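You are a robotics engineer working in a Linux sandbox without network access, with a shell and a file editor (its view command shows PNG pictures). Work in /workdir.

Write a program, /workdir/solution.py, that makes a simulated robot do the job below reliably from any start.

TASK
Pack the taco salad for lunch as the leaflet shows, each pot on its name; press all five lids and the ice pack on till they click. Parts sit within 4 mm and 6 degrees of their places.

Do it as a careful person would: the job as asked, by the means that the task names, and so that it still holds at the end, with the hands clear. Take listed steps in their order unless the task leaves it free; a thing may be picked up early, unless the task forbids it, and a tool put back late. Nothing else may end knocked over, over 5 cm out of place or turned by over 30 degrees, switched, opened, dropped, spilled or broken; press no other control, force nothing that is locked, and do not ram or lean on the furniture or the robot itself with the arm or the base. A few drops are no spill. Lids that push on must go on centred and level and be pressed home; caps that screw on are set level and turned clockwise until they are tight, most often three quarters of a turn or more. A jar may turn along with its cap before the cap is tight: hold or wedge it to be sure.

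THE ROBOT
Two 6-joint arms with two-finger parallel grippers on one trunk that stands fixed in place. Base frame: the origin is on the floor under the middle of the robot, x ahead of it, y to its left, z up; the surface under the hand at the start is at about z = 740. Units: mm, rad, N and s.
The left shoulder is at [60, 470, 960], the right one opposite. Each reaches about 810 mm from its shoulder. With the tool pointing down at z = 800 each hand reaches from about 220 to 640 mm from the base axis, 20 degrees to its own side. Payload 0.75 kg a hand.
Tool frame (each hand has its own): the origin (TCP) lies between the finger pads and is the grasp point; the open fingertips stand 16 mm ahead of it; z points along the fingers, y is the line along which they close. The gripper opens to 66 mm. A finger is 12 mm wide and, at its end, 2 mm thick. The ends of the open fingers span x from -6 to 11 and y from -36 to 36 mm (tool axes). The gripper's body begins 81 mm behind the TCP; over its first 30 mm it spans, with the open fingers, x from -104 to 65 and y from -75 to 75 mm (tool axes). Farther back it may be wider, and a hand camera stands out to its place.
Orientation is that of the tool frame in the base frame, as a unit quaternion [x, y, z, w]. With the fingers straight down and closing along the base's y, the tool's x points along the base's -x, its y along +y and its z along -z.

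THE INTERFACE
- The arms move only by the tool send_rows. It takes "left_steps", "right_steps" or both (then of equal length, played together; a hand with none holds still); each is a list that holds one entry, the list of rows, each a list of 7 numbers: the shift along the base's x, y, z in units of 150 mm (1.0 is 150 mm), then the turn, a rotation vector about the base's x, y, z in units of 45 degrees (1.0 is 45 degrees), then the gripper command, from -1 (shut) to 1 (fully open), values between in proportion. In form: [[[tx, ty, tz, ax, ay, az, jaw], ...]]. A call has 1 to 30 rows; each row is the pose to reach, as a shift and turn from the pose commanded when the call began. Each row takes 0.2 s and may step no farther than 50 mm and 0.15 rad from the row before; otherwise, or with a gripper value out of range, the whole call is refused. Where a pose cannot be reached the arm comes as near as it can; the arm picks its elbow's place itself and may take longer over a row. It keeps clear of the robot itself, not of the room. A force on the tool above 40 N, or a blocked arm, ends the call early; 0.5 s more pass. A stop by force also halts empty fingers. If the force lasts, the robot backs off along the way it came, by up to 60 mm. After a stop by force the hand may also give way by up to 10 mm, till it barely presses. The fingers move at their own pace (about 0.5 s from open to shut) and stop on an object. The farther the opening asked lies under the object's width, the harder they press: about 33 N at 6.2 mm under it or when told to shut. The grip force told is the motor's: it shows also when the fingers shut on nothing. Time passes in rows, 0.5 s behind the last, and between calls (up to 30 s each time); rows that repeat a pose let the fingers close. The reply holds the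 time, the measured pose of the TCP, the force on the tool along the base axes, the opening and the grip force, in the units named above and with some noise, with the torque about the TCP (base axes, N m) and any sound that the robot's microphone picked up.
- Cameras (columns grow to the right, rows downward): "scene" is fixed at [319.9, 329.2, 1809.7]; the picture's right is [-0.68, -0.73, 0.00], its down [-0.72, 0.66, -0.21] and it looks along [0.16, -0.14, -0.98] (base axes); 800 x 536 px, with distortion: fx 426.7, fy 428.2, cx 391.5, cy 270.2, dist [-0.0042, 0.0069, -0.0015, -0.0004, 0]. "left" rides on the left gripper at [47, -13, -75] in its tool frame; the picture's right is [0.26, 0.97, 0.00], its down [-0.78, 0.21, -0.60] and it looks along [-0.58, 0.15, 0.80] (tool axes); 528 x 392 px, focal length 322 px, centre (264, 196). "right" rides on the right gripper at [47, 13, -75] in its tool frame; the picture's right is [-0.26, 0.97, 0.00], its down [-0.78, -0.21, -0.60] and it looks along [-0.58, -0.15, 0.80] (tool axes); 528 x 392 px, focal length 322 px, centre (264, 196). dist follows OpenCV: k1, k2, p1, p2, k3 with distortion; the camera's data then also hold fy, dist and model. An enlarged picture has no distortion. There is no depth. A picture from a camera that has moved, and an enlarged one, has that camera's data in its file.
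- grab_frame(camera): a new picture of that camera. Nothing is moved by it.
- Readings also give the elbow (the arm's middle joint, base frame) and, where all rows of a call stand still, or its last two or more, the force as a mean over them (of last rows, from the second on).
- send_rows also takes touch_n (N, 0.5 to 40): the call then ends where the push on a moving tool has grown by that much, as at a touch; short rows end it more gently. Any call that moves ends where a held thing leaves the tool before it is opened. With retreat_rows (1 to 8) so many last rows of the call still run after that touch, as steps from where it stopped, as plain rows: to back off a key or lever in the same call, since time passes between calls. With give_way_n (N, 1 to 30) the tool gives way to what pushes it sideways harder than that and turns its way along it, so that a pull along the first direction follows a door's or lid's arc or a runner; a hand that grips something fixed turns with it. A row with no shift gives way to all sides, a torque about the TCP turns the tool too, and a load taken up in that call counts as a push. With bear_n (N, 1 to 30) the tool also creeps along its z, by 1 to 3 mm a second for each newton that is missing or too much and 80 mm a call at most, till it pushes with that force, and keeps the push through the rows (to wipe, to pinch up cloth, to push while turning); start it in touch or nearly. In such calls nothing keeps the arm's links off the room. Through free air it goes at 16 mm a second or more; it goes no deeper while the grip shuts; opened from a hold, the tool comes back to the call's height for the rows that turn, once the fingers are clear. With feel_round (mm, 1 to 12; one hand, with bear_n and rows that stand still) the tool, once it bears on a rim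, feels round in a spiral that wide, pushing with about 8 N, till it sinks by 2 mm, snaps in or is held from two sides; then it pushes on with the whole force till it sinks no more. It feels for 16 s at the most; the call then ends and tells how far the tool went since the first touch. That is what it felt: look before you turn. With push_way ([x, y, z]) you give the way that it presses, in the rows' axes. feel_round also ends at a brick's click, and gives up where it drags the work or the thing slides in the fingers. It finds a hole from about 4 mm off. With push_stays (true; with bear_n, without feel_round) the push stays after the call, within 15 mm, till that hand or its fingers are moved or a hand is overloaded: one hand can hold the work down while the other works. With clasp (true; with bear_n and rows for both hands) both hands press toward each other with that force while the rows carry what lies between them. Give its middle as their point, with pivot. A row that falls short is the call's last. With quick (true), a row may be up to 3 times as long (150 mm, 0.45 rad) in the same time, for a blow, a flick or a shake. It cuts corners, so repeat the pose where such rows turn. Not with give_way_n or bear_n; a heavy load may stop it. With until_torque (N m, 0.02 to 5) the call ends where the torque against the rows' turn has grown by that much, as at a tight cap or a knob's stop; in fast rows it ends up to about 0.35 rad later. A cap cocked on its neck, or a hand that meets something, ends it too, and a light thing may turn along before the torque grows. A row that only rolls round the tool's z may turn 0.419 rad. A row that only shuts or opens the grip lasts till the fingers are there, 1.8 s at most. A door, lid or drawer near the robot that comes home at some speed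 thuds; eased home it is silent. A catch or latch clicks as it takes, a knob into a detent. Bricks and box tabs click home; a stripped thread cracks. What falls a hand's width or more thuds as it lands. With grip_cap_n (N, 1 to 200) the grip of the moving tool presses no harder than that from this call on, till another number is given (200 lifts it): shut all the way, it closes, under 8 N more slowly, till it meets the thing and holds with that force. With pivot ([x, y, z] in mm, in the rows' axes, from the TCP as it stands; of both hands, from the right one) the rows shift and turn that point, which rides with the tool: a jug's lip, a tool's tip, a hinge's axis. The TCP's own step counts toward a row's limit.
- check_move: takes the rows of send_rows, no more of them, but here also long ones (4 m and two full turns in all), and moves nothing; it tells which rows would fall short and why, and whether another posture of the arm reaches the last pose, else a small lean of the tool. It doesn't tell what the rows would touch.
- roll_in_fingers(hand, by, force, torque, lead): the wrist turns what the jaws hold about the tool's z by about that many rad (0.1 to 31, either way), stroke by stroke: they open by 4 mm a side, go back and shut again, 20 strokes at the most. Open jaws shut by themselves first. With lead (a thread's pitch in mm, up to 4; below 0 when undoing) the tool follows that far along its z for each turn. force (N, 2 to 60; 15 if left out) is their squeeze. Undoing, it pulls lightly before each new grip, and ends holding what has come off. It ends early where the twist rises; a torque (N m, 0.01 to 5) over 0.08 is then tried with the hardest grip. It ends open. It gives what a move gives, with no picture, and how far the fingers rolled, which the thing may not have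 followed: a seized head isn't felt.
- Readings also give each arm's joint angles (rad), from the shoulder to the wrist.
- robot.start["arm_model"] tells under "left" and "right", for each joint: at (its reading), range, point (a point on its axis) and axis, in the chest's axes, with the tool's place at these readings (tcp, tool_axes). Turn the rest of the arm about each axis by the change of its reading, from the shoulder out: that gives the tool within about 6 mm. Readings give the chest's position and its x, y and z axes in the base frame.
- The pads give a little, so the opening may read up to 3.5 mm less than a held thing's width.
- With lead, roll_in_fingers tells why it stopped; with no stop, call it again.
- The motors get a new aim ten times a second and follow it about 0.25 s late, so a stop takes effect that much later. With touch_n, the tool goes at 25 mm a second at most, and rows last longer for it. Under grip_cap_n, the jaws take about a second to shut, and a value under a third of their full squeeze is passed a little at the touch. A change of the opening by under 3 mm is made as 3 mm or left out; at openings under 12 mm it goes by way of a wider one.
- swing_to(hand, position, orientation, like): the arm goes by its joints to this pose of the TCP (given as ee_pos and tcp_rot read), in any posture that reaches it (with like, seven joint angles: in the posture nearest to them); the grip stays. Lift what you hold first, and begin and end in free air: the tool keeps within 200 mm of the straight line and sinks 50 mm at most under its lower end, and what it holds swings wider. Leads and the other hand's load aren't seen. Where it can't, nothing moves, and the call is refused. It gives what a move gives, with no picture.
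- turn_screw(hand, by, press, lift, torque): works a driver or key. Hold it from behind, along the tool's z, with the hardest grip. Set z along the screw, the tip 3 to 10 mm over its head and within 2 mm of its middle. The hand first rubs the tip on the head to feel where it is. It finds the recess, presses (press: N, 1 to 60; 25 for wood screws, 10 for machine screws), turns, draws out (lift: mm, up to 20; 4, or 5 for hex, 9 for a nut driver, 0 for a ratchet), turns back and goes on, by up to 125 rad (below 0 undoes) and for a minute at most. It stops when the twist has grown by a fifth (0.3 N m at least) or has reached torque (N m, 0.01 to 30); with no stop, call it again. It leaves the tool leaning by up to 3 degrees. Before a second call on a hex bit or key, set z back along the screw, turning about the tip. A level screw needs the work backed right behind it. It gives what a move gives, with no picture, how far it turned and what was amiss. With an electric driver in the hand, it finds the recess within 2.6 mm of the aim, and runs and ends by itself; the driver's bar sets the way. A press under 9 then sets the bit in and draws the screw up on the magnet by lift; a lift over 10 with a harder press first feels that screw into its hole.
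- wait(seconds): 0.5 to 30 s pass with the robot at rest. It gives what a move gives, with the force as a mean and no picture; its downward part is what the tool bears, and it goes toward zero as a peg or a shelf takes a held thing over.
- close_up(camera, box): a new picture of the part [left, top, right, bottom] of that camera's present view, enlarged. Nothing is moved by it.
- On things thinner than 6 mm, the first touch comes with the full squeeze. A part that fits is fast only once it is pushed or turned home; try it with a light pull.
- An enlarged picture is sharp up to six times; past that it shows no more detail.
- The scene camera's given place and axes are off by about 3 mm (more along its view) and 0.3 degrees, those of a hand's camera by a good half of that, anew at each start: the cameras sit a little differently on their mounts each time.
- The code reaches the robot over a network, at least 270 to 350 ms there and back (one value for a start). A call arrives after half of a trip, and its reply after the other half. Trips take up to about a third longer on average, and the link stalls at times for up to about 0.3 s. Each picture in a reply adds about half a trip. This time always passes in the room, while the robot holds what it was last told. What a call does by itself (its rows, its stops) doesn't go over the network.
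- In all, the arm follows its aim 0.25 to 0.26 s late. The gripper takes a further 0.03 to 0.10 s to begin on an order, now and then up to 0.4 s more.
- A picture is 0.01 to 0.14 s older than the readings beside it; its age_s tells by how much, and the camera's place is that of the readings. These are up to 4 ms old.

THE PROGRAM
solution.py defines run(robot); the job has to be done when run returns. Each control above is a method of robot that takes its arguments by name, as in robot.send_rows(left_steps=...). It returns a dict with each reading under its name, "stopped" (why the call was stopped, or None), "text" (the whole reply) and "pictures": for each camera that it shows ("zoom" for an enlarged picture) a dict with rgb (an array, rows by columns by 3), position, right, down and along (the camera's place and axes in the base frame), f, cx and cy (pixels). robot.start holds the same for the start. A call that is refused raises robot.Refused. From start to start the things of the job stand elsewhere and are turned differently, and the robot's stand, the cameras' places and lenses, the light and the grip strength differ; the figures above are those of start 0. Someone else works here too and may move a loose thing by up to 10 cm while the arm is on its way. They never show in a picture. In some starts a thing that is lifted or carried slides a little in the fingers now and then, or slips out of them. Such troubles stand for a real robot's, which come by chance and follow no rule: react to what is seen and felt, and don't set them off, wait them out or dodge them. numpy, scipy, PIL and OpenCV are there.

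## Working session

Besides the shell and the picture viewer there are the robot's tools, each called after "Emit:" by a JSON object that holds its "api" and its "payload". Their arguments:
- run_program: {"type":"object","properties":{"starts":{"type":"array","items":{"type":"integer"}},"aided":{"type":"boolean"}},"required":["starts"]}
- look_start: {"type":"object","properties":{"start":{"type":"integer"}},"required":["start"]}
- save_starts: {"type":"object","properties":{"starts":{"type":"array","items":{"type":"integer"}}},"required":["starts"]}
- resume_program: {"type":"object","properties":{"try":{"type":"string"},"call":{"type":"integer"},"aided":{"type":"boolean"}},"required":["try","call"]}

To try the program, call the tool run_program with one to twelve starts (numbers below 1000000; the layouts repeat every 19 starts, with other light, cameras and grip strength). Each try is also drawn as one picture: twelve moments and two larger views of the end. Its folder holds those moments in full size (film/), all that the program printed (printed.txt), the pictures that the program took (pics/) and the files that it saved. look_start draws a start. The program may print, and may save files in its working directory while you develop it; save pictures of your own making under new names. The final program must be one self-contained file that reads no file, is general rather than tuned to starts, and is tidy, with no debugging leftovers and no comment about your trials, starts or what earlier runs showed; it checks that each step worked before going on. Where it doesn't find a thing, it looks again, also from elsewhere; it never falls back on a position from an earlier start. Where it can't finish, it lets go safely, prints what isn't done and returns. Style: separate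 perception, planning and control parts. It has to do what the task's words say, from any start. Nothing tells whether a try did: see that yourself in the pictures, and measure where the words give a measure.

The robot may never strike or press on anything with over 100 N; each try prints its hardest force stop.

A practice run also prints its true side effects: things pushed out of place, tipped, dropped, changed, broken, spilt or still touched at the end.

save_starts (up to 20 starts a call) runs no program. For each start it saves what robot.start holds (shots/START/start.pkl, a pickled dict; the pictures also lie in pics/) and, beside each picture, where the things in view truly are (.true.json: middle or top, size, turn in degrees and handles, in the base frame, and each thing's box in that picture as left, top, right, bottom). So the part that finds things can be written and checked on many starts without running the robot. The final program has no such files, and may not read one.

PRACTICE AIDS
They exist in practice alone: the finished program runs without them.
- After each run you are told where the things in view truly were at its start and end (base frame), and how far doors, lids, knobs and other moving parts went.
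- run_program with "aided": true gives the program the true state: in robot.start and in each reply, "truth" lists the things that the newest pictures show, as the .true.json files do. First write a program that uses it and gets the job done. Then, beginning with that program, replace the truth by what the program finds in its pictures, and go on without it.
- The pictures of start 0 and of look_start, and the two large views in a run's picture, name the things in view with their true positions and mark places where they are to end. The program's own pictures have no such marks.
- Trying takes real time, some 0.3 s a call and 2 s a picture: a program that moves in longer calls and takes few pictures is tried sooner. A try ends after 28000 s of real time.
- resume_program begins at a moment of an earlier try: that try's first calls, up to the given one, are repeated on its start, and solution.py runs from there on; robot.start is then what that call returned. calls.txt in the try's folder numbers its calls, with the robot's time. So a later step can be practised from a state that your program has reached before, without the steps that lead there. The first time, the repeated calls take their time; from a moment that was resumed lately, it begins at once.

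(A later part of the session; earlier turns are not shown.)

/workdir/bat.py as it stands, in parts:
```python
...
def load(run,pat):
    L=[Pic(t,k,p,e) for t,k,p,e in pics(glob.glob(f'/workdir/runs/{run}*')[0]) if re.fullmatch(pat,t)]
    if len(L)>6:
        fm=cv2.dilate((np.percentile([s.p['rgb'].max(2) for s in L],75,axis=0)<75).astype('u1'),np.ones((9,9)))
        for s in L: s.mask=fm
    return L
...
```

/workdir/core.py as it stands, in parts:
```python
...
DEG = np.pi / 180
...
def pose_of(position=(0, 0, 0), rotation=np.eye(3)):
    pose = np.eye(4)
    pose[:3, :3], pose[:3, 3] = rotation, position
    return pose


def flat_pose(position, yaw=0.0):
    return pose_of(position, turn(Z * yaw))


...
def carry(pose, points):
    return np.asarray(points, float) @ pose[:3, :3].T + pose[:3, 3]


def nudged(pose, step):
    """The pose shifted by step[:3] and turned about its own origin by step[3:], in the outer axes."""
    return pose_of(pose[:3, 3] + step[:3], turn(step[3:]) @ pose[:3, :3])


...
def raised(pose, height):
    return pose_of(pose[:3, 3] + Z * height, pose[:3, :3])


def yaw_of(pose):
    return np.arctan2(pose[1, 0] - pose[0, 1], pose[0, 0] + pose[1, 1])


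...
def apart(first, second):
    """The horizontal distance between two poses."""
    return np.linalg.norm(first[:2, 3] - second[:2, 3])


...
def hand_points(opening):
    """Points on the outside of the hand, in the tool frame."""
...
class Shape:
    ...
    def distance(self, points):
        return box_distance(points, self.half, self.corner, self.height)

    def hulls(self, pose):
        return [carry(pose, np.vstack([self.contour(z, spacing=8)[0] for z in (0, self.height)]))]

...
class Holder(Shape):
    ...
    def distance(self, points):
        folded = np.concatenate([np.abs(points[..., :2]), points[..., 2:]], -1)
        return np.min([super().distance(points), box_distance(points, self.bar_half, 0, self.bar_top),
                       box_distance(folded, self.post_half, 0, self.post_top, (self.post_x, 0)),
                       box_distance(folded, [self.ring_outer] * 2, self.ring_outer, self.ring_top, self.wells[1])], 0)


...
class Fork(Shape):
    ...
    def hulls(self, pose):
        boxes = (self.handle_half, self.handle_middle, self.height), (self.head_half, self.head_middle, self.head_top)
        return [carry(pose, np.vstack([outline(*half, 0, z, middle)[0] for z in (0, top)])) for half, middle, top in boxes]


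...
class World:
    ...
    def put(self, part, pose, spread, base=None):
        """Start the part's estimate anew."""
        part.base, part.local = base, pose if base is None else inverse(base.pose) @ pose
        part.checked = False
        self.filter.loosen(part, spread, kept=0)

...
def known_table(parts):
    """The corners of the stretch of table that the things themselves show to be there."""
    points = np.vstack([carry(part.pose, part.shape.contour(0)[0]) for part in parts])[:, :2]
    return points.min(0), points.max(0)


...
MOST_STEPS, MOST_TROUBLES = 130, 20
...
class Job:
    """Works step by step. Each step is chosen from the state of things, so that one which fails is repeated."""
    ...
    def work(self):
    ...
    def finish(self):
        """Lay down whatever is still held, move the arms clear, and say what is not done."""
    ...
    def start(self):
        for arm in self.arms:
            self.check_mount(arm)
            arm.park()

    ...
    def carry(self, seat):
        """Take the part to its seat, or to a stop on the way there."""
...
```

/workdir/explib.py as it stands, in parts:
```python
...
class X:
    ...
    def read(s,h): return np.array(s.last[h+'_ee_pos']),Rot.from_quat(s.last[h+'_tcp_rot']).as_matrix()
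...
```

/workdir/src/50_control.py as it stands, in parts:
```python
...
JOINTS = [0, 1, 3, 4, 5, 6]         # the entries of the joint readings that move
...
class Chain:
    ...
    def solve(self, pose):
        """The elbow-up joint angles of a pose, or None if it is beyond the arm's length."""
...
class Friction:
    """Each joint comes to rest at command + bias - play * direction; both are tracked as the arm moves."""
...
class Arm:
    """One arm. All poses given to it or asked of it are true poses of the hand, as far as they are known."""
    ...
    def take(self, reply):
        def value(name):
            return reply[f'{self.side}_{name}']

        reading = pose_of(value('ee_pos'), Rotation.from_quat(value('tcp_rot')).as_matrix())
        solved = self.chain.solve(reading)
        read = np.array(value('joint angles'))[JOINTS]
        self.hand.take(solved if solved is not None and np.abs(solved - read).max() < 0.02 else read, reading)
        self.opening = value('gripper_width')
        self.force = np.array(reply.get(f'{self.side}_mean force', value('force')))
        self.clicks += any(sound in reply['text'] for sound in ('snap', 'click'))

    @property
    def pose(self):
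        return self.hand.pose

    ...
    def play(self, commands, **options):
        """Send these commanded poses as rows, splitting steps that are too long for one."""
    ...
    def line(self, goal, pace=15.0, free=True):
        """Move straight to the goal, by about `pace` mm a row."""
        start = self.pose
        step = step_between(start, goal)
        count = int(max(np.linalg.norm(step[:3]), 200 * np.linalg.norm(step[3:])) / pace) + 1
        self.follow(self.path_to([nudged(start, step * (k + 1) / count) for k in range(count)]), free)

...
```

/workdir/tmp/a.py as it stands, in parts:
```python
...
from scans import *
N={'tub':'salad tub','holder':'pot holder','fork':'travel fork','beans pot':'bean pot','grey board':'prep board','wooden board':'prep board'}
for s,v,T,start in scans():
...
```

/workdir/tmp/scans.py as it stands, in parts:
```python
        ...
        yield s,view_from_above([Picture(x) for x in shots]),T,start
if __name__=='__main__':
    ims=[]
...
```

Emit:
{"api": "run_program", "payload": {"starts": [16,4,32]}}

```text
start 16: the program ran to its end; ended at 0 s after 1 calls; force stops 0; side effects: none; picture: runs/016_start16/film.png
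truly, at the start (base frame, mm): salad tub middle [470.0, 52.0, 785.0], turned -89.0 degrees; pot holder middle [554.0, 283.0, 759.0], turned -88.0 degrees; mince pot middle [273.0, 201.0, 766.0], turned 22.0 degrees; bean pot middle [281.0, 337.0, 768.0], turned -16.0 degrees; tomato pot middle [354.0, 331.0, 768.0], turned -69.0 degrees; cheese pot middle [421.0, 216.0, 768.0], turned -130.0 degrees; travel fork middle [312.0, -163.0, 752.0], turned -87.0 degrees; pot lid middle [395.0, -116.0, 753.0], turned -87.0 degrees; pot lid middle [399.0, -188.0, 753.0], turned -87.0 degrees; pot lid middle [403.0, -260.0, 753.0], turned -87.0 degrees; pot lid middle [416.0, -335.0, 753.0], turned -66.0 degrees; tub lid middle [562.0, -204.0, 751.0], turned -93.0 degrees; ice pack middle [321.0, -309.0, 758.0], turned -87.0 degrees; prep board middle [356.0, -227.0, 743.0], turned -87.0 degrees; prep board middle [360.0, 300.0, 743.0], turned -90.0 degrees
truly, at the end (base frame, mm): salad tub middle [470.0, 52.0, 785.0], turned -89.0 degrees; pot holder middle [554.0, 283.0, 759.0], turned -88.0 degrees; mince pot middle [273.0, 201.0, 766.0], turned 22.0 degrees; bean pot middle [281.0, 337.0, 768.0], turned -16.0 degrees; tomato pot middle [354.0, 331.0, 768.0], turned -69.0 degrees; cheese pot middle [421.0, 216.0, 768.0], turned -130.0 degrees; travel fork middle [312.0, -163.0, 752.0], turned -87.0 degrees; pot lid middle [395.0, -116.0, 753.0], turned -87.0 degrees; pot lid middle [399.0, -188.0, 753.0], turned -87.0 degrees; pot lid middle [403.0, -260.0, 753.0], turned -87.0 degrees; pot lid middle [416.0, -335.0, 753.0], turned -66.0 degrees; tub lid middle [562.0, -204.0, 751.0], turned -93.0 degrees; ice pack middle [321.0, -309.0, 758.0], turned -87.0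 degrees; prep board middle [356.0, -227.0, 743.0], turned -87.0 degrees; prep board middle [360.0, 300.0, 743.0], turned -90.0 degrees
Traceback (most recent call last):
  File "solution.py", line 2206, in dev_run
    JOB = Job(REC); JOB.start()
                    ~~~~~~~~~^^
  File "solution.py", line 1951, in start
    self.check_mount(arm)
    ~~~~~~~~~~~~~~~~^^^^^
  File "solution.py", line 1957, in check_mount
    mount = find_mount(arm) if arm in self.unmounted else None
            ~~~~~~~~~~^^^^^
  File "solution.py", line 921, in find_mount
    picture = Picture(arm.grab_frame(), HAND_CAMERA[arm.side])
                      ~~~~~~~~~~~~~~^^
  File "solution.py", line 1269, in grab_frame
    self.take(reply)
    ~~~~~~~~~^^^^^^^
  File "solution.py", line 1216, in take
    reading = pose_of(value('ee_pos'), Rotation.from_quat(value('tcp_rot')).as_matrix())
                      ~~~~~^^^^^^^^^^
  File "solution.py", line 1214, in value
    return reply[f'{self.side}_{name}']
           ~~~~~^^^^^^^^^^^^^^^^^^^^^^^
KeyError: 'left_ee_pos'
END calls 1 sim 0 real 1 cpu 0 troubles 0

start 4: the program ran to its end; ended at 0 s after 1 calls; force stops 0; side effects: none; picture: runs/016_start4/film.png
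truly, at the start (base frame, mm): salad tub middle [478.0, 60.0, 785.0], turned -88.0 degrees; pot holder middle [561.0, 335.0, 759.0], turned 70.0 degrees; mince pot middle [307.0, 193.0, 768.0], turned 93.0 degrees; bean pot middle [291.0, 339.0, 768.0], turned 154.0 degrees; tomato pot middle [369.0, 328.0, 768.0], turned -118.0 degrees; cheese pot middle [391.0, 225.0, 768.0], turned 94.0 degrees; travel fork middle [304.0, -152.0, 752.0], turned 120.0 degrees; pot lid middle [394.0, -93.0, 753.0], turned 90.0 degrees; pot lid middle [399.0, -175.0, 753.0], turned -179.0 degrees; pot lid middle [411.0, -263.0, 753.0], turned -93.0 degrees; pot lid middle [407.0, -335.0, 753.0], turned -93.0 degrees; tub lid middle [565.0, -195.0, 751.0], turned -90.0 degrees; ice pack middle [324.0, -302.0, 758.0], turned -93.0 degrees; prep board middle [368.0, -225.0, 743.0], turned -93.0 degrees; prep board middle [360.0, 300.0, 743.0], turned -90.0 degrees
truly, at the end (base frame, mm): salad tub middle [478.0, 60.0, 785.0], turned -88.0 degrees; pot holder middle [561.0, 335.0, 759.0], turned 70.0 degrees; mince pot middle [307.0, 193.0, 768.0], turned 93.0 degrees; bean pot middle [291.0, 339.0, 768.0], turned 154.0 degrees; tomato pot middle [369.0, 328.0, 768.0], turned -118.0 degrees; cheese pot middle [391.0, 225.0, 768.0], turned 94.0 degrees; travel fork middle [304.0, -152.0, 752.0], turned 120.0 degrees; pot lid middle [394.0, -93.0, 753.0], turned 90.0 degrees; pot lid middle [399.0, -175.0, 753.0], turned -179.0 degrees; pot lid middle [411.0, -263.0, 753.0], turned -93.0 degrees; pot lid middle [407.0, -335.0, 753.0], turned -93.0 degrees; tub lid middle [565.0, -195.0, 751.0], turned -90.0 degrees; ice pack middle [324.0, -302.0, 758.0], turned -93.0 degrees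; prep board middle [368.0, -225.0, 743.0], turned -93.0 degrees; prep board middle [360.0, 300.0, 743.0], turned -90.0 degrees
Traceback (most recent call last):
  File "solution.py", line 2206, in dev_run
    JOB = Job(REC); JOB.start()
                    ~~~~~~~~~^^
  File "solution.py", line 1951, in start
    self.check_mount(arm)
    ~~~~~~~~~~~~~~~~^^^^^
  File "solution.py", line 1957, in check_mount
    mount = find_mount(arm) if arm in self.unmounted else None
            ~~~~~~~~~~^^^^^
  File "solution.py", line 921, in find_mount
    picture = Picture(arm.grab_frame(), HAND_CAMERA[arm.side])
                      ~~~~~~~~~~~~~~^^
  File "solution.py", line 1269, in grab_frame
    self.take(reply)
    ~~~~~~~~~^^^^^^^
  File "solution.py", line 1216, in take
    reading = pose_of(value('ee_pos'), Rotation.from_quat(value('tcp_rot')).as_matrix())
                      ~~~~~^^^^^^^^^^
  File "solution.py", line 1214, in value
    return reply[f'{self.side}_{name}']
           ~~~~~^^^^^^^^^^^^^^^^^^^^^^^
KeyError: 'left_ee_pos'
END calls 1 sim 0 real 0 cpu 0 troubles 0

start 32: the program ran to its end; ended at 1 s after 1 calls; force stops 0; side effects: none; picture: runs/016_start32/film.png
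truly, at the start (base frame, mm): salad tub middle [589.0, 46.0, 785.0], turned -174.0 degrees; pot holder middle [593.0, 300.0, 759.0], turned -89.0 degrees; mince pot middle [360.0, 208.0, 768.0], turned 149.0 degrees; bean pot middle [341.0, 330.0, 768.0], turned 93.0 degrees; tomato pot middle [455.0, 333.0, 768.0], turned -92.0 degrees; cheese pot middle [472.0, 258.0, 768.0], turned -72.0 degrees; travel fork middle [360.0, -148.0, 752.0], turned 124.0 degrees; pot lid middle [458.0, -122.0, 753.0], turned -90.0 degrees; pot lid middle [458.0, -194.0, 753.0], turned -90.0 degrees; pot lid middle [458.0, -266.0, 753.0], turned -90.0 degrees; pot lid middle [458.0, -338.0, 753.0], turned -90.0 degrees; tub lid middle [616.0, -249.0, 751.0], turned -86.0 degrees; ice pack middle [347.0, -299.0, 758.0], turned 56.0 degrees; prep board middle [413.0, 285.0, 743.0], turned -92.0 degrees; prep board middle [413.0, -230.0, 743.0], turned -90.0 degrees
truly, at the end (base frame, mm): salad tub middle [589.0, 46.0, 785.0], turned -174.0 degrees; pot holder middle [593.0, 300.0, 759.0], turned -89.0 degrees; mince pot middle [360.0, 208.0, 768.0], turned 149.0 degrees; bean pot middle [341.0, 330.0, 768.0], turned 93.0 degrees; tomato pot middle [455.0, 333.0, 768.0], turned -92.0 degrees; cheese pot middle [472.0, 258.0, 768.0], turned -72.0 degrees; travel fork middle [360.0, -148.0, 752.0], turned 124.0 degrees; pot lid middle [458.0, -122.0, 753.0], turned -90.0 degrees; pot lid middle [458.0, -194.0, 753.0], turned -90.0 degrees; pot lid middle [458.0, -266.0, 753.0], turned -90.0 degrees; pot lid middle [458.0, -338.0, 753.0], turned -90.0 degrees; tub lid middle [616.0, -249.0, 751.0], turned -86.0 degrees; ice pack middle [347.0, -299.0, 758.0], turned 56.0 degrees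; prep board middle [413.0, 285.0, 743.0], turned -92.0 degrees; prep board middle [413.0, -230.0, 743.0], turned -90.0 degrees
Traceback (most recent call last):
  File "solution.py", line 2206, in dev_run
    JOB = Job(REC); JOB.start()
                    ~~~~~~~~~^^
  File "solution.py", line 1951, in start
    self.check_mount(arm)
    ~~~~~~~~~~~~~~~~^^^^^
  File "solution.py", line 1957, in check_mount
    mount = find_mount(arm) if arm in self.unmounted else None
            ~~~~~~~~~~^^^^^
  File "solution.py", line 921, in find_mount
    picture = Picture(arm.grab_frame(), HAND_CAMERA[arm.side])
                      ~~~~~~~~~~~~~~^^
  File "solution.py", line 1269, in grab_frame
    self.take(reply)
    ~~~~~~~~~^^^^^^^
  File "solution.py", line 1216, in take
    reading = pose_of(value('ee_pos'), Rotation.from_quat(value('tcp_rot')).as_matrix())
                      ~~~~~^^^^^^^^^^
  File "solution.py", line 1214, in value
    return reply[f'{self.side}_{name}']
           ~~~~~^^^^^^^^^^^^^^^^^^^^^^^
KeyError: 'left_ee_pos'
END calls 1 sim 0 real 1 cpu 0 troubles 0
```

```bash
cd /workdir && python3 - <<'E'
s=open('src/50_control.py').read()
s=s.replace('''        self.clicks += any(sound in reply['text'] for sound in ('snap', 'click'))
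''','''        self.listen(reply)

    def listen(self, reply):
        self.clicks += any(sound in reply['text'] for sound in ('snap', 'click'))
''')
s=s.replace('''        self.take(reply)
        return reply['pictures']''','''        self.listen(reply)
        return reply['pictures']''')
open('src/50_control.py','w').write(s)
E
cat > mock.py <<'E'
"ideal kinematic mock (no pictures): ./r mock.py LAYOUTS... ; checks logic, reach and planning"
import sys,pickle,json,io,contextlib,traceback,time
exec(open('/workdir/core.py').read())
np.set_printoptions(suppress=True,precision=1,linewidth=200)
class Refused(Exception): pass
class Mock:
    Refused=Refused
    def __init__(s,lay):
        s.start=pickle.load(open(f'/workdir/shots/{lay}/start.pkl','rb')); s.T=json.load(open(f'/workdir/shots/{lay}/pics/000_scene.true.json'))['things']; s.n=0; s.rows=0; s.worst={}
    def reply(s,arm,pose,text=''):
        q=np.zeros(7); j=arm.chain.solve(pose); q[JOINTS]=j; h=arm.side; w=max(arm.jaw,arm.grip.handle.width if arm.grip else 0)
        return {f'{h}_ee_pos':pose[:3,3],f'{h}_tcp_rot':Rotation.from_matrix(pose[:3,:3]).as_quat(),f'{h}_joint angles':q,f'{h}_gripper_width':w,f'{h}_force':[0,0,0],'text':text,'stopped':None}
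    def swing_to(s,hand,position,orientation,like): return s.reply(s.job.arms[hand=='right'],pose_of(position,Rotation.from_quat(orientation).as_matrix()))
    def send_rows(s,**k):
        arm=s.job.arms['right_steps' in k]; rows=k[arm.side+'_steps'][0]; s.n+=1; s.rows+=len(rows); assert len(rows)<=30
        for r in rows:
            p=nudged(arm.command,np.array(r[:6])*np.repeat([150,45*DEG],3)); j=arm.chain.solve(p)
            if j is None or np.any(np.clip(j,*arm.chain.limits.T)!=j): s.worst['unreach '+s.step]=-1
            pts=carry(p,hand_points(arm.jaw))
            if np.any((pts[:,0]<176)&(pts[:,2]<860)): s.worst['stand '+s.step]=-1
            if arm.load: pts=np.vstack([pts,*arm.load.shape.hulls(p@arm.load.local)]) if s.flying else pts
            for o in s.job.world.parts:
                if apart(o.pose,p)<260 and not(arm.grip and arm.load is None) and arm.jaw+(arm.load is not None)>0:
                    d=o.distance(pts).min()
                    if d<(10 if s.flying else 0): key=f'{s.step}/{o.name}'+'*'*s.flying; s.worst[key]=min(s.worst.get(key,99),round(float(d),1))
        return s.reply(arm,p,'snap' if s.force>20 else '')
    force=0; flying=False; step=''
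def survey(job):
    w=job.world
    if w.tub.local is not None: return
    T=job.robot.T; tp=lambda t:flat_pose([*t['centre'][:2],t['centre'][2]-t['size'][2]/2],t['yaw']*DEG); get=lambda n:[tp(t) for t in T if t['name']==n]
    for p in w.everything:
        n={'tub':'salad tub','holder':'pot holder','fork':'travel fork','beans pot':'bean pot'}.get(p.name,p.name)
        L=get(n)[w.lids.index(p):] if p in w.lids else [tp(t) for t in T if t['name']=='prep board' and t['size'][0]==2*p.shape.half[0]] if p in w.boards else get(n)
        if L: w.put(p,L[0],np.eye(6))
        else: print('no truth',p.name); w.put(p,flat_pose([350+60*len(w.parts)%200,-200,747]),np.eye(6))
    job.bounds=known_table(w.parts)
Job.survey=survey; World.photograph=lambda s,a:None; World.measure=lambda s,p,q:True; find_mount=lambda a:None; label_scores=lambda p,h:np.eye(4)
Friction.lead=lambda s,d:np.zeros(6); Friction.learn=lambda *a:None
def lower(s,goal,stride=5.): s.line(raised(goal,0 if stride==8 else 3),pace=4); return 0 if stride==8 else 3
def push(s,over,force): s.robot.force=force; s.play([s.command]); s.robot.force=0
Arm.lower=lower; Arm.push=push
_t=Arm.travel
def travel(s,g): s.robot.flying=True; _t(s,g); s.robot.flying=False
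Arm.travel=travel
_pc=plan_carry
def plan_carry(arms,seat,*a):
    plan,stop=_pc(arms,seat,*a); print(f'{seat.part.name[:2]}:{plan.arm.side[0].upper()}{np.arccos(-plan.grip.hand[2,2])/DEG:.0f}{"p" if plan.grip.handle.width<7 else ""}({plan.cost:.0f}){">" if stop is not None else ""}',end=' '); return plan,stop
_n=Job.next_step
def next_step(s):
    st=_n(s); s.robot.step=st and getattr(st,'func',st).__name__[:5]+''.join(' '+a.part.name for a in getattr(st,'args',[])) or ''; return st
Job.next_step=next_step; MOST_TROUBLES=1
if __name__=='__main__':
  for lay in sys.argv[1:]:
    m=Mock(lay); m.job=job=Job(m); print(lay,end=' '); t=time.time()
    try: job.start(); job.work(); job.finish()
    except Exception: traceback.print_exc()
    print('   tub',job.world.tub.pose[:2,3],round(yaw_of(job.world.tub.pose)/DEG),'calls',m.n,'rows',m.rows,m.worst,round(time.time()-t),flush=True)
E
./r mock.py 16 4
```

```text
16 ho:L0(0) mi:L12(1) be:L12(1) to:L6(2) ch:L12(1) po:R18(3) po:R12(2) po:R12(2) po:R6(2) fo:R6(2) tu:R6(0) ic:R6(1) The lunch is packed.
   tub [331.8  37.9] -89 calls 364 rows 2869 {'carry pot lid/mince pot': -6.3, 'carry pot lid/tomato pot': -6.2, 'carry pot lid/beans pot': -6.2, 'carry pot lid/cheese pot': -6.1} 19
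4 ho:L0(1) mi:L12(1) be:L12(1) to:L6(2) ch:L12(1) po:R24(3) po:R18(4) po:R12(2) po:R6(2) fo:R12(3) tu:R12(1) ic:R12(1) The lunch is packed.
   tub [345.   53.2] -88 calls 369 rows 2962 {'carry pot lid/mince pot': -6.4, 'carry pot lid/tomato pot': -6.3, 'carry pot lid/beans pot': -6.2, 'carry pot lid/cheese pot': -6.1} 22
```

```bash
cd /workdir && ls && wc -l src/* && cat build.sh exp1.py
```

```text
__pycache__
bat.py
build.sh
core.py
dev.py
exp1.py
exp2.py
explib.py
kin0.py
mock.py
off.py
old
pics
pr.sh
r
runs
sheet.py
shots
solution.py
src
start0
tmp
v.py
vis0.py
   140 src/10_geometry.py
   319 src/20_shapes.py
   184 src/30_fitting.py
   119 src/35_estimation.py
   129 src/40_finding.py
   202 src/45_sight.py
   291 src/50_control.py
   306 src/60_planning.py
   194 src/65_handling.py
   220 src/70_job.py
  2104 total
#!/bin/bash
# ./build.sh            -> final solution.py ; ./build.sh dev exp.py -> with logging and an experiment
cd /workdir; cat src/*.py > core.py
if [ "$1" = dev ]; then cat core.py dev.py $2 > solution.py; else cp core.py solution.py; fi
python3 -c "import ast;ast.parse(open('solution.py').read())"
MOST_TROUBLES = 4
```

```bash
cd /workdir && cat src/00* src/10* src/20* 2>/dev/null
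```

```text
import itertools
from dataclasses import dataclass, field, replace
from functools import partial

import cv2
import numpy as np
from scipy.linalg import block_diag
from scipy.ndimage import maximum_filter1d
from scipy.spatial.transform import Rotation


class Trouble(Exception):
    """A step went wrong in a way that may be mended by looking again and repeating it."""


# =====================================================================================================
# Geometry. Poses are 4 x 4 matrices, in mm and rad.
# =====================================================================================================

X, Y, Z = np.eye(3)
DEG = np.pi / 180


def turn(vector):
    """The rotation matrix of a rotation vector."""
    return cv2.Rodrigues(np.asarray(vector, float))[0]


def turn_vector(matrix):
    return Rotation.from_matrix(matrix).as_rotvec()


def pose_of(position=(0, 0, 0), rotation=np.eye(3)):
    pose = np.eye(4)
    pose[:3, :3], pose[:3, 3] = rotation, position
    return pose


def flat_pose(position, yaw=0.0):
    return pose_of(position, turn(Z * yaw))


def spin(yaw):
    return flat_pose((0, 0, 0), yaw)


def inverse(pose):
    return pose_of(-pose[:3, :3].T @ pose[:3, 3], pose[:3, :3].T)


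def carry(pose, points):
    return np.asarray(points, float) @ pose[:3, :3].T + pose[:3, 3]


def nudged(pose, step):
    """The pose shifted by step[:3] and turned about its own origin by step[3:], in the outer axes."""
    return pose_of(pose[:3, 3] + step[:3], turn(step[3:]) @ pose[:3, :3])


def step_between(first, second):
    return np.r_[second[:3, 3] - first[:3, 3], turn_vector(second[:3, :3] @ first[:3, :3].T)]


def lever(pose, point):
    """How a step of the pose, in its own axes, moves something that rides on it at this point."""
    rotation = pose[:3, :3]
    return np.block([[rotation, np.cross(rotation.T, point - pose[:3, 3]).T], [np.zeros((3, 3)), rotation]])


def raised(pose, height):
    return pose_of(pose[:3, 3] + Z * height, pose[:3, :3])


def yaw_of(pose):
    return np.arctan2(pose[1, 0] - pose[0, 1], pose[0, 0] + pose[1, 1])


def tilt_of(pose):
    return np.arccos(np.clip(pose[2, 2], -1, 1))


def levelled(pose):
    return flat_pose(pose[:3, 3], yaw_of(pose))


def apart(first, second):
    """The horizontal distance between two poses."""
    return np.linalg.norm(first[:2, 3] - second[:2, 3])


def unit(vectors):
    return vectors / np.maximum(np.linalg.norm(vectors, axis=-1, keepdims=True), 1e-9)


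def wrapped(angle, period=2 * np.pi):
    return (angle + period / 2) % period - period / 2


def angle_about(axis, first, second):
    """The turn about the axis that takes the first vector nearest to the second."""
    return np.arctan2(axis @ np.cross(first, second), first @ second - (axis @ first) * (axis @ second))


def angle_between(first, second):
    return np.arccos(np.clip(unit(first) @ unit(second), -1, 1))


def orthonormal(matrix):
    left, _, right = np.linalg.svd(np.asarray(matrix, float))
    return left @ right


def hand_rotation(heading, lean):
    """Fingers down, closing across the heading and leaning toward it, with the camera behind them."""
    return turn(Z * heading) @ turn(-Y * lean) @ np.diag([-1.0, 1, -1])


def spread_of(sideways, height, tilt, yaw):
    """The covariance of a pose step, from standard deviations in mm and degrees."""
    return np.diag(np.square([sideways, sideways, height, tilt * DEG, tilt * DEG, yaw * DEG]))


def outline(half_x, half_y, radius, z, centre=(0, 0), spacing=4.0):
    """Points and outward normals round a level rounded rectangle; a circle if all three sizes agree."""
    core = np.array([half_x - radius, half_y - radius])
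    points, normals = [], []
    for quarter, signs in enumerate([(1, 1), (-1, 1), (-1, -1), (1, -1)]):
        corner = core * signs
        count = int(round(radius * np.pi / 2 / spacing))
        for angle in (quarter + (np.arange(count) + 0.5) / max(count, 1)) * np.pi / 2:
            normals.append([np.cos(angle), np.sin(angle)])
            points.append(corner + radius * np.array(normals[-1]))
        normal = np.round([np.cos((quarter + 1) * np.pi / 2), np.sin((quarter + 1) * np.pi / 2)])
        length = 2 * core[quarter % 2]
        count = int(round(length / spacing))
        for share in (np.arange(count) + 0.5) / max(count, 1):
            normals.append(normal)
            points.append(corner + radius * normal + share * length * np.array([-normal[1], normal[0]]))
    points = np.array(points) + centre
    return np.c_[points, np.full(len(points), z)], np.c_[normals, np.zeros(len(points))]


# =====================================================================================================
# The parts and the hand: their sizes and the edges that a camera sees of them.
# A part's frame lies in the middle of its underside, with x along its length.
# =====================================================================================================

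TABLE = 740.0
HAND_CAMERA = {
    'left': pose_of([47, -12.6, -75], orthonormal([[0.2569, -0.7759, -0.5761], [0.9664, 0.2061, 0.1534], [0, -0.5962, 0.8028]])),
    'right': pose_of([47, 12.6, -75], orthonormal([[-0.2569, -0.7759, -0.5761], [0.9664, -0.2061, -0.1534], [0, -0.5962, 0.8028]])),
}
FILLINGS = {'MINCE': (-0.59, 0.2, 0.29), 'BEANS': (-0.87, 0.32, -0.2),
            'TOMATO': (-0.62, 0.81, 0.2), 'CHEESE': (-0.06, 0.04, 0.69)}
FINGER_END = np.array([3.5, 0, 16.0])       # the middle between the fingertips, in the tool frame


@dataclass
class Edges:
    """Points on an edge. The sign tells whether the channel rises or falls outward (0: either); with a
    width the edge is a thin line, and the sign tells whether it is light or dark."""
    points: np.ndarray
    outward: np.ndarray
    along: np.ndarray
    channel: str
    sign: int
    contrast: float
    width: float = 0.0

    def where(self, keep):
        return replace(self, points=self.points[keep], outward=self.outward[keep], along=self.along[keep])


def level_edges(contour, keep, *look):
    points, outward = contour
    keep = np.broadcast_to(keep, len(points))
    return Edges(points[keep], outward[keep], np.cross(Z, outward[keep]), *look)


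def straight_edges(start, end, outward, count, *look):
    start, end = np.array(start, float), np.array(end, float)
    points = start + (end - start) * ((np.arange(count) + 0.5) / count)[:, None]
    return Edges(points, np.tile(outward, (count, 1)), np.tile(unit(end - start), (count, 1)), *look)


def facing(contour, eye):
    """The cosine between a wall's outward normal and the way to the eye."""
    return np.sum(unit(eye - contour[0]) * contour[1], 1)


def side_edges(radius, low, high, eye, count, *look):
    """The two sides of an upright cylinder, as the eye sees them."""
    distance = np.hypot(*eye[:2])
    if distance < 1.3 * radius:
        return []
    angles = np.arctan2(eye[1], eye[0]) + np.arccos(radius / distance) * np.array([1, -1])
    return [straight_edges(radius * normal + Z * low, radius * normal + Z * high, normal, count, *look)
            for normal in np.c_[np.cos(angles), np.sin(angles), [0, 0]]]


def rounded_edges(half, height, radius, centre, eye, *look):
    """The outline of a box with rounded edges, as the eye sees it."""
    edges = []
    for z, up in ((height - radius, 1), (radius, -1)):
        points, outward = outline(half[0] - radius, half[1] - radius, 0, z, centre, 3)
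        grazing = unit(np.cross(np.cross(Z, outward), eye - points))
        grazing *= np.sign(np.sum(grazing * outward, 1))[:, None]
        edges.append(level_edges((points + radius * grazing, outward), up * grazing[:, 2] > 0, *look))
    return edges


def finger_hulls(opening):
    hulls = []
    for side in (1, -1):
        blade = [[x, y, z] for z, xs, thick in ((16, (-2, 9), 2.5), (-44, (-14, 22), 25)) for x in xs for y in (0, thick)]
        carriage = [[x, y, z] for x, z in ((21, -38), (21, -55), (-20, -38), (-20, -55), (12, -29)) for y in (3, 65)]
        hulls += [(np.array(hull) + Y * opening / 2) * [1, side, 1] for hull in (blade, carriage)]
    return hulls


def hand_points(opening):
    """Points on the outside of the hand, in the tool frame."""
    blade = [[3.5 + x * (6 + 0.19 * up), opening / 2 + y * (2 + 0.41 * up), 16 - up]
             for up in np.arange(0, 45, 2.0) for x in (-1, 0, 1) for y in (0, 1)]
    carriage = list(itertools.product(np.linspace(-21, 21, 4), opening / 2 + np.linspace(10, 42, 5), [-34]))
    camera = list(itertools.product([30, 50, 68], np.linspace(0, 35, 3), [-66]))
    body = list(itertools.product(np.linspace(-104, 65, 9), np.linspace(0, 75, 4), [-81]))
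    points = np.array(blade + carriage + camera + body)
    return np.vstack([points, points * [1, -1, 1]])


class Fingers:
    """The open fingers, in the tool frame."""

    def __init__(self, opening):
        self.half = opening / 2

    def edges(self, eye):
        edges = []
        for side in (1, -1):
            y = side * self.half
            edges += [straight_edges([-1.45, y, 16], [8.4, y, 16], -side * Y, 6, 'light', 1, 20),
                      straight_edges([-1.45, y, 16], [-9.85, y, -24], -X - side * Y, 14, 'light', 1, 20),
                      straight_edges([8.4, y + side * 1.3, 16], [16.6, y + side * 18.15, -24], X + Z, 14, 'light', 1, 20)]
        return edges


def outline_distance(points, half, corner):
    """The signed distance from a rounded rectangle, seen from above."""
    beyond = np.abs(points[..., :2]) - half + corner
    return np.linalg.norm(np.maximum(beyond, 0), axis=-1) + np.minimum(beyond.max(-1), 0) - corner


def box_distance(points, half, corner, height, centre=(0, 0), wall=None):
    """The signed distance from an upright box with rounded corners, or from its wall alone."""
    sideways = outline_distance(points[..., :2] - centre, half, corner)
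    if wall:
        sideways = np.abs(sideways + wall / 2) - wall / 2
    above = points[..., 2] - height
    return np.hypot(np.maximum(sideways, 0), np.maximum(above, 0)) + np.minimum(np.maximum(sideways, above), 0)


class Shape:
    """A part, bounded by a rounded box."""
    half = (0.0, 0.0)
    corner = 0.0
    height = 0.0
    turns = (0.0, np.pi)            # the turns about z that leave it looking the same
    colour = None                   # against the table: log brightness, log red / green, log green / blue
    large = False                   # a large part lies flat on the table itself
    least_match = 1.0               # of colour and edges together, out of 2, for it to count as found

    @property
    def face(self):
        """The half sizes, the corner radius and the height of the patch that shows its colour from above."""
        return self.half, self.corner, self.height

    def contour(self, z, inset=0.0, spacing=5.0):
        return outline(self.half[0] - inset, self.half[1] - inset, max(self.corner - inset, 0), z, spacing=spacing)

    def distance(self, points):
        return box_distance(points, self.half, self.corner, self.height)

    def hulls(self, pose):
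        return [carry(pose, np.vstack([self.contour(z, spacing=8)[0] for z in (0, self.height)]))]

    def silhouette(self, eye, *look, spacing=5.0):
        """The outline against the background: the top edge on the far side, the bottom one on the near."""
        top, bottom = self.contour(self.height, spacing=spacing), self.contour(0, spacing=spacing)
        return [level_edges(top, facing(top, eye) < 0, *look), level_edges(bottom, facing(bottom, eye) >= 0, *look)]


class Holder(Shape):
    """The labels read along x."""
    half, corner, height = (95.5, 75.5), 10.5, 2.2
    colour, large = (-0.62, -0.25, -0.44), True
    wells = np.array([[-55, 42], [55, 42], [-55, -42], [55, -42]], float)
    ring_inner, ring_outer, ring_top = 23.5, 26.9, 11.6
    label_half, label_shift, label_z = (21.2, 7.8), 3.0, 2.8
    bar_half, bar_top = (19.0, 5.7), 19.0
    post_x, post_half, cradle_floor, post_top = 22.0, (3.0, 10.5), 30.0, 37.5

    def shows_in_well(self, points, well, eye):
        """Whether the eye sees these points of a label over the ring round it."""
        over_ring = points + (eye - points) * (self.ring_top - self.label_z) / (eye[2] - self.label_z)
        return np.linalg.norm(over_ring[..., :2] - well, axis=-1) < self.ring_inner - 1

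    def edges(self, eye):
        edges = self.silhouette(eye, 'light', 1, 12, spacing=7)
        for well in self.wells:
            label = outline(*self.label_half, 0, self.label_z, well + [0, self.label_shift])
            inner = outline(*[self.ring_inner] * 3, self.ring_top, well, 7)
            outer = outline(*[self.ring_outer] * 3, self.ring_top, well, 7)
            foot = outline(*[self.ring_outer] * 3, self.height, well, 7)
            edges += [level_edges(label, self.shows_in_well(label[0], well, eye), 'light', -1, 25),
                      level_edges(inner, facing(inner, eye) < -0.2, 'light', 1, 4),
                      level_edges(outer, facing(outer, eye) > 0.2, 'light', -1, 4),
                      level_edges(foot, facing(foot, eye) > 0.2, 'light', 1, 4)]
        return edges

    def distance(self, points):
        folded = np.concatenate([np.abs(points[..., :2]), points[..., 2:]], -1)
        return np.min([super().distance(points), box_distance(points, self.bar_half, 0, self.bar_top),
                       box_distance(folded, self.post_half, 0, self.post_top, (self.post_x, 0)),
                       box_distance(folded, [self.ring_outer] * 2, self.ring_outer, self.ring_top, self.wells[1])], 0)


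class TubLid(Shape):
    half, corner, height = (104.0, 84.0), 13.3, 11.1
    colour, large = (-0.43, 0.45, 0.85), True
    frame_half, frame_corner, frame_wall, frame_top = (58.45, 26.65), 7.5, 3.0, 21.2

    def frame(self, z, inset=0.0):
        return outline(self.frame_half[0] - inset, self.frame_half[1] - inset, self.frame_corner - inset, z)

    def edges(self, eye):
        top = self.contour(self.height)
        edges = self.silhouette(eye, 'orange', -1, 15)
        edges.append(level_edges(top, facing(top, eye) > 0.2, 'light', -1, 6))
        for z, sign in ((self.frame_top, -1), (self.height, 1)):
            outer, inner = self.frame(z), self.frame(z, self.frame_wall)
            edges += [level_edges(outer, facing(outer, eye) > 0.2, 'light', sign, 5),
                      level_edges(inner, facing(inner, eye) < -0.2, 'light', -sign, 5)]
        return edges

    def distance(self, points):
        frame = box_distance(points, self.frame_half, self.frame_corner, self.frame_top, wall=self.frame_wall)
        return np.minimum(super().distance(points), frame)


class PotLid(Shape):
    half, corner, height = (26.65, 26.65), 26.65, 11.9
    turns = np.arange(24) * np.pi / 12
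    colour = (0.6, -0.2, -0.38)

    def edges(self, eye):
        top, bottom = self.contour(self.height, spacing=2.5), self.contour(0, spacing=4)
        return [level_edges(top, True, 'blue', -1, 15),
                level_edges(bottom, facing(bottom, eye) > 0.25, 'light', 0, 10)]


class Pot(Shape):
    half, corner, height = (23.0, 23.0), 23.0, 41.6
    turns = PotLid.turns
    face, least_match = ((20.0, 20.0), 20.0, 32.0), 0.75
    wall = 1.4

    def __init__(self, colour):
        self.colour = colour

    def edges(self, eye):
        rim, foot = self.contour(self.height, self.wall / 2, 2.5), self.contour(0.8, spacing=2.5)
        return [level_edges(rim, True, 'blue', 1, 3, self.wall),
                level_edges(foot, facing(foot, eye) > 0.05, 'blue', -1, 6),
                *side_edges(self.half[0], 3, self.height - 3, eye, 10, 'blue', -1, 6)]


class IcePack(Shape):
    half, corner, height = (55.0, 23.0), 5.0, 22.6
    colour = (0.17, -0.71, -0.69)

    def edges(self, eye):
        return rounded_edges(self.half, self.height, self.corner, (0, 0), eye, 'clear', -1, 15)


class Fork(Shape):
    """The tines point along x."""
    half, corner, height = (68.0, 11.0), 2.8, 11.3
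    turns = (0.0,)
    colour = (-0.28, -1.29, -0.38)
    face = (68.0, 6.5), 2.8, 7.0
    handle_half, handle_middle = (47.0, 5.5), (-20.5, 0)
    head_half, head_middle, head_top = (20.0, 11.0), (48.0, 0), 3.0

    def edges(self, eye):
        handle = rounded_edges(self.handle_half, self.height, self.corner, self.handle_middle, eye, 'teal', -1, 15)
        edges = [edge.where(edge.points[:, 0] < 23) for edge in handle]
        for side in (1, -1):
            z = self.head_top / 2 if side * eye[1] > self.half[1] else self.head_top
            corners = np.array([[29.5, 5.7, z], [38, 11, z], [46, 11, z], [66, 10, z]]) * [1, side, 1]
            edges += [straight_edges(start, end, side * Y, 5, 'teal', -1, 15) for start, end in zip(corners, corners[1:])]
        return edges

    def distance(self, points):
        return np.minimum(box_distance(points, self.handle_half, 0, self.height, self.handle_middle),
                          box_distance(points, self.head_half, 0, self.head_top, self.head_middle))

    def hulls(self, pose):
        boxes = (self.handle_half, self.handle_middle, self.height), (self.head_half, self.head_middle, self.head_top)
        return [carry(pose, np.vstack([outline(*half, 0, z, middle)[0] for z in (0, top)])) for half, middle, top in boxes]


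class Tub(Shape):
    half, corner, height = (100.0, 80.0), 11.5, 89.7
    colour, large = (0.13, -0.29, 0.22), True
    face = (97.0, 77.0), 10.0, 20.0
    wall = 2.0
    ledge = 34.0                    # the height at which the holder rests

    def edges(self, eye):
        rim, middle, foot = self.contour(self.height), self.contour(self.height, self.wall / 2), self.contour(0)
        return [level_edges(rim, facing(rim, eye) < -0.1, 'blue', 0, 5),
                level_edges(middle, facing(middle, eye) > 0, 'blue', 1, 5, self.wall),
                level_edges(foot, facing(foot, eye) > 0.1, 'blue', -1, 12)]

    def distance(self, points):
        return box_distance(points, self.half, self.corner, self.height, wall=self.wall)


class Board(Shape):
    corner, height, large = 12.0, 7.0, True

    def __init__(self, half, colour=None):
        self.half, self.colour = half, colour

    def edges(self, eye):
        look = ('light', 0, 5) if self.colour is None else ('clear', -1, 12)
        return self.silhouette(eye, *look, spacing=8)


class Group(Shape):
    """Parts that may hide one another, and others that may hide them, as (shape, pose in the group's frame)."""

    def __init__(self, members, bystanders=()):
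        self.members, self.bystanders = members, list(bystanders)

    def edges(self, eye):
        edges = []
        for index, (shape, pose) in enumerate(self.members):
            others = self.members[:index] + self.members[index + 1:] + self.bystanders
            for edge in shape.edges(carry(inverse(pose), eye)):
                points = carry(pose, edge.points)
                rays = points[:, None] + unit(eye - points)[:, None] * np.arange(2, 60, 4)[:, None]
                seen = np.ones(len(points), bool)
                for other, place in others:
                    seen &= other.distance(carry(inverse(place), rays)).min(1) > 0
                edges.append(replace(edge, points=points, outward=edge.outward @ pose[:3, :3].T,
                                     along=edge.along @ pose[:3, :3].T).where(seen))
        return edges
```

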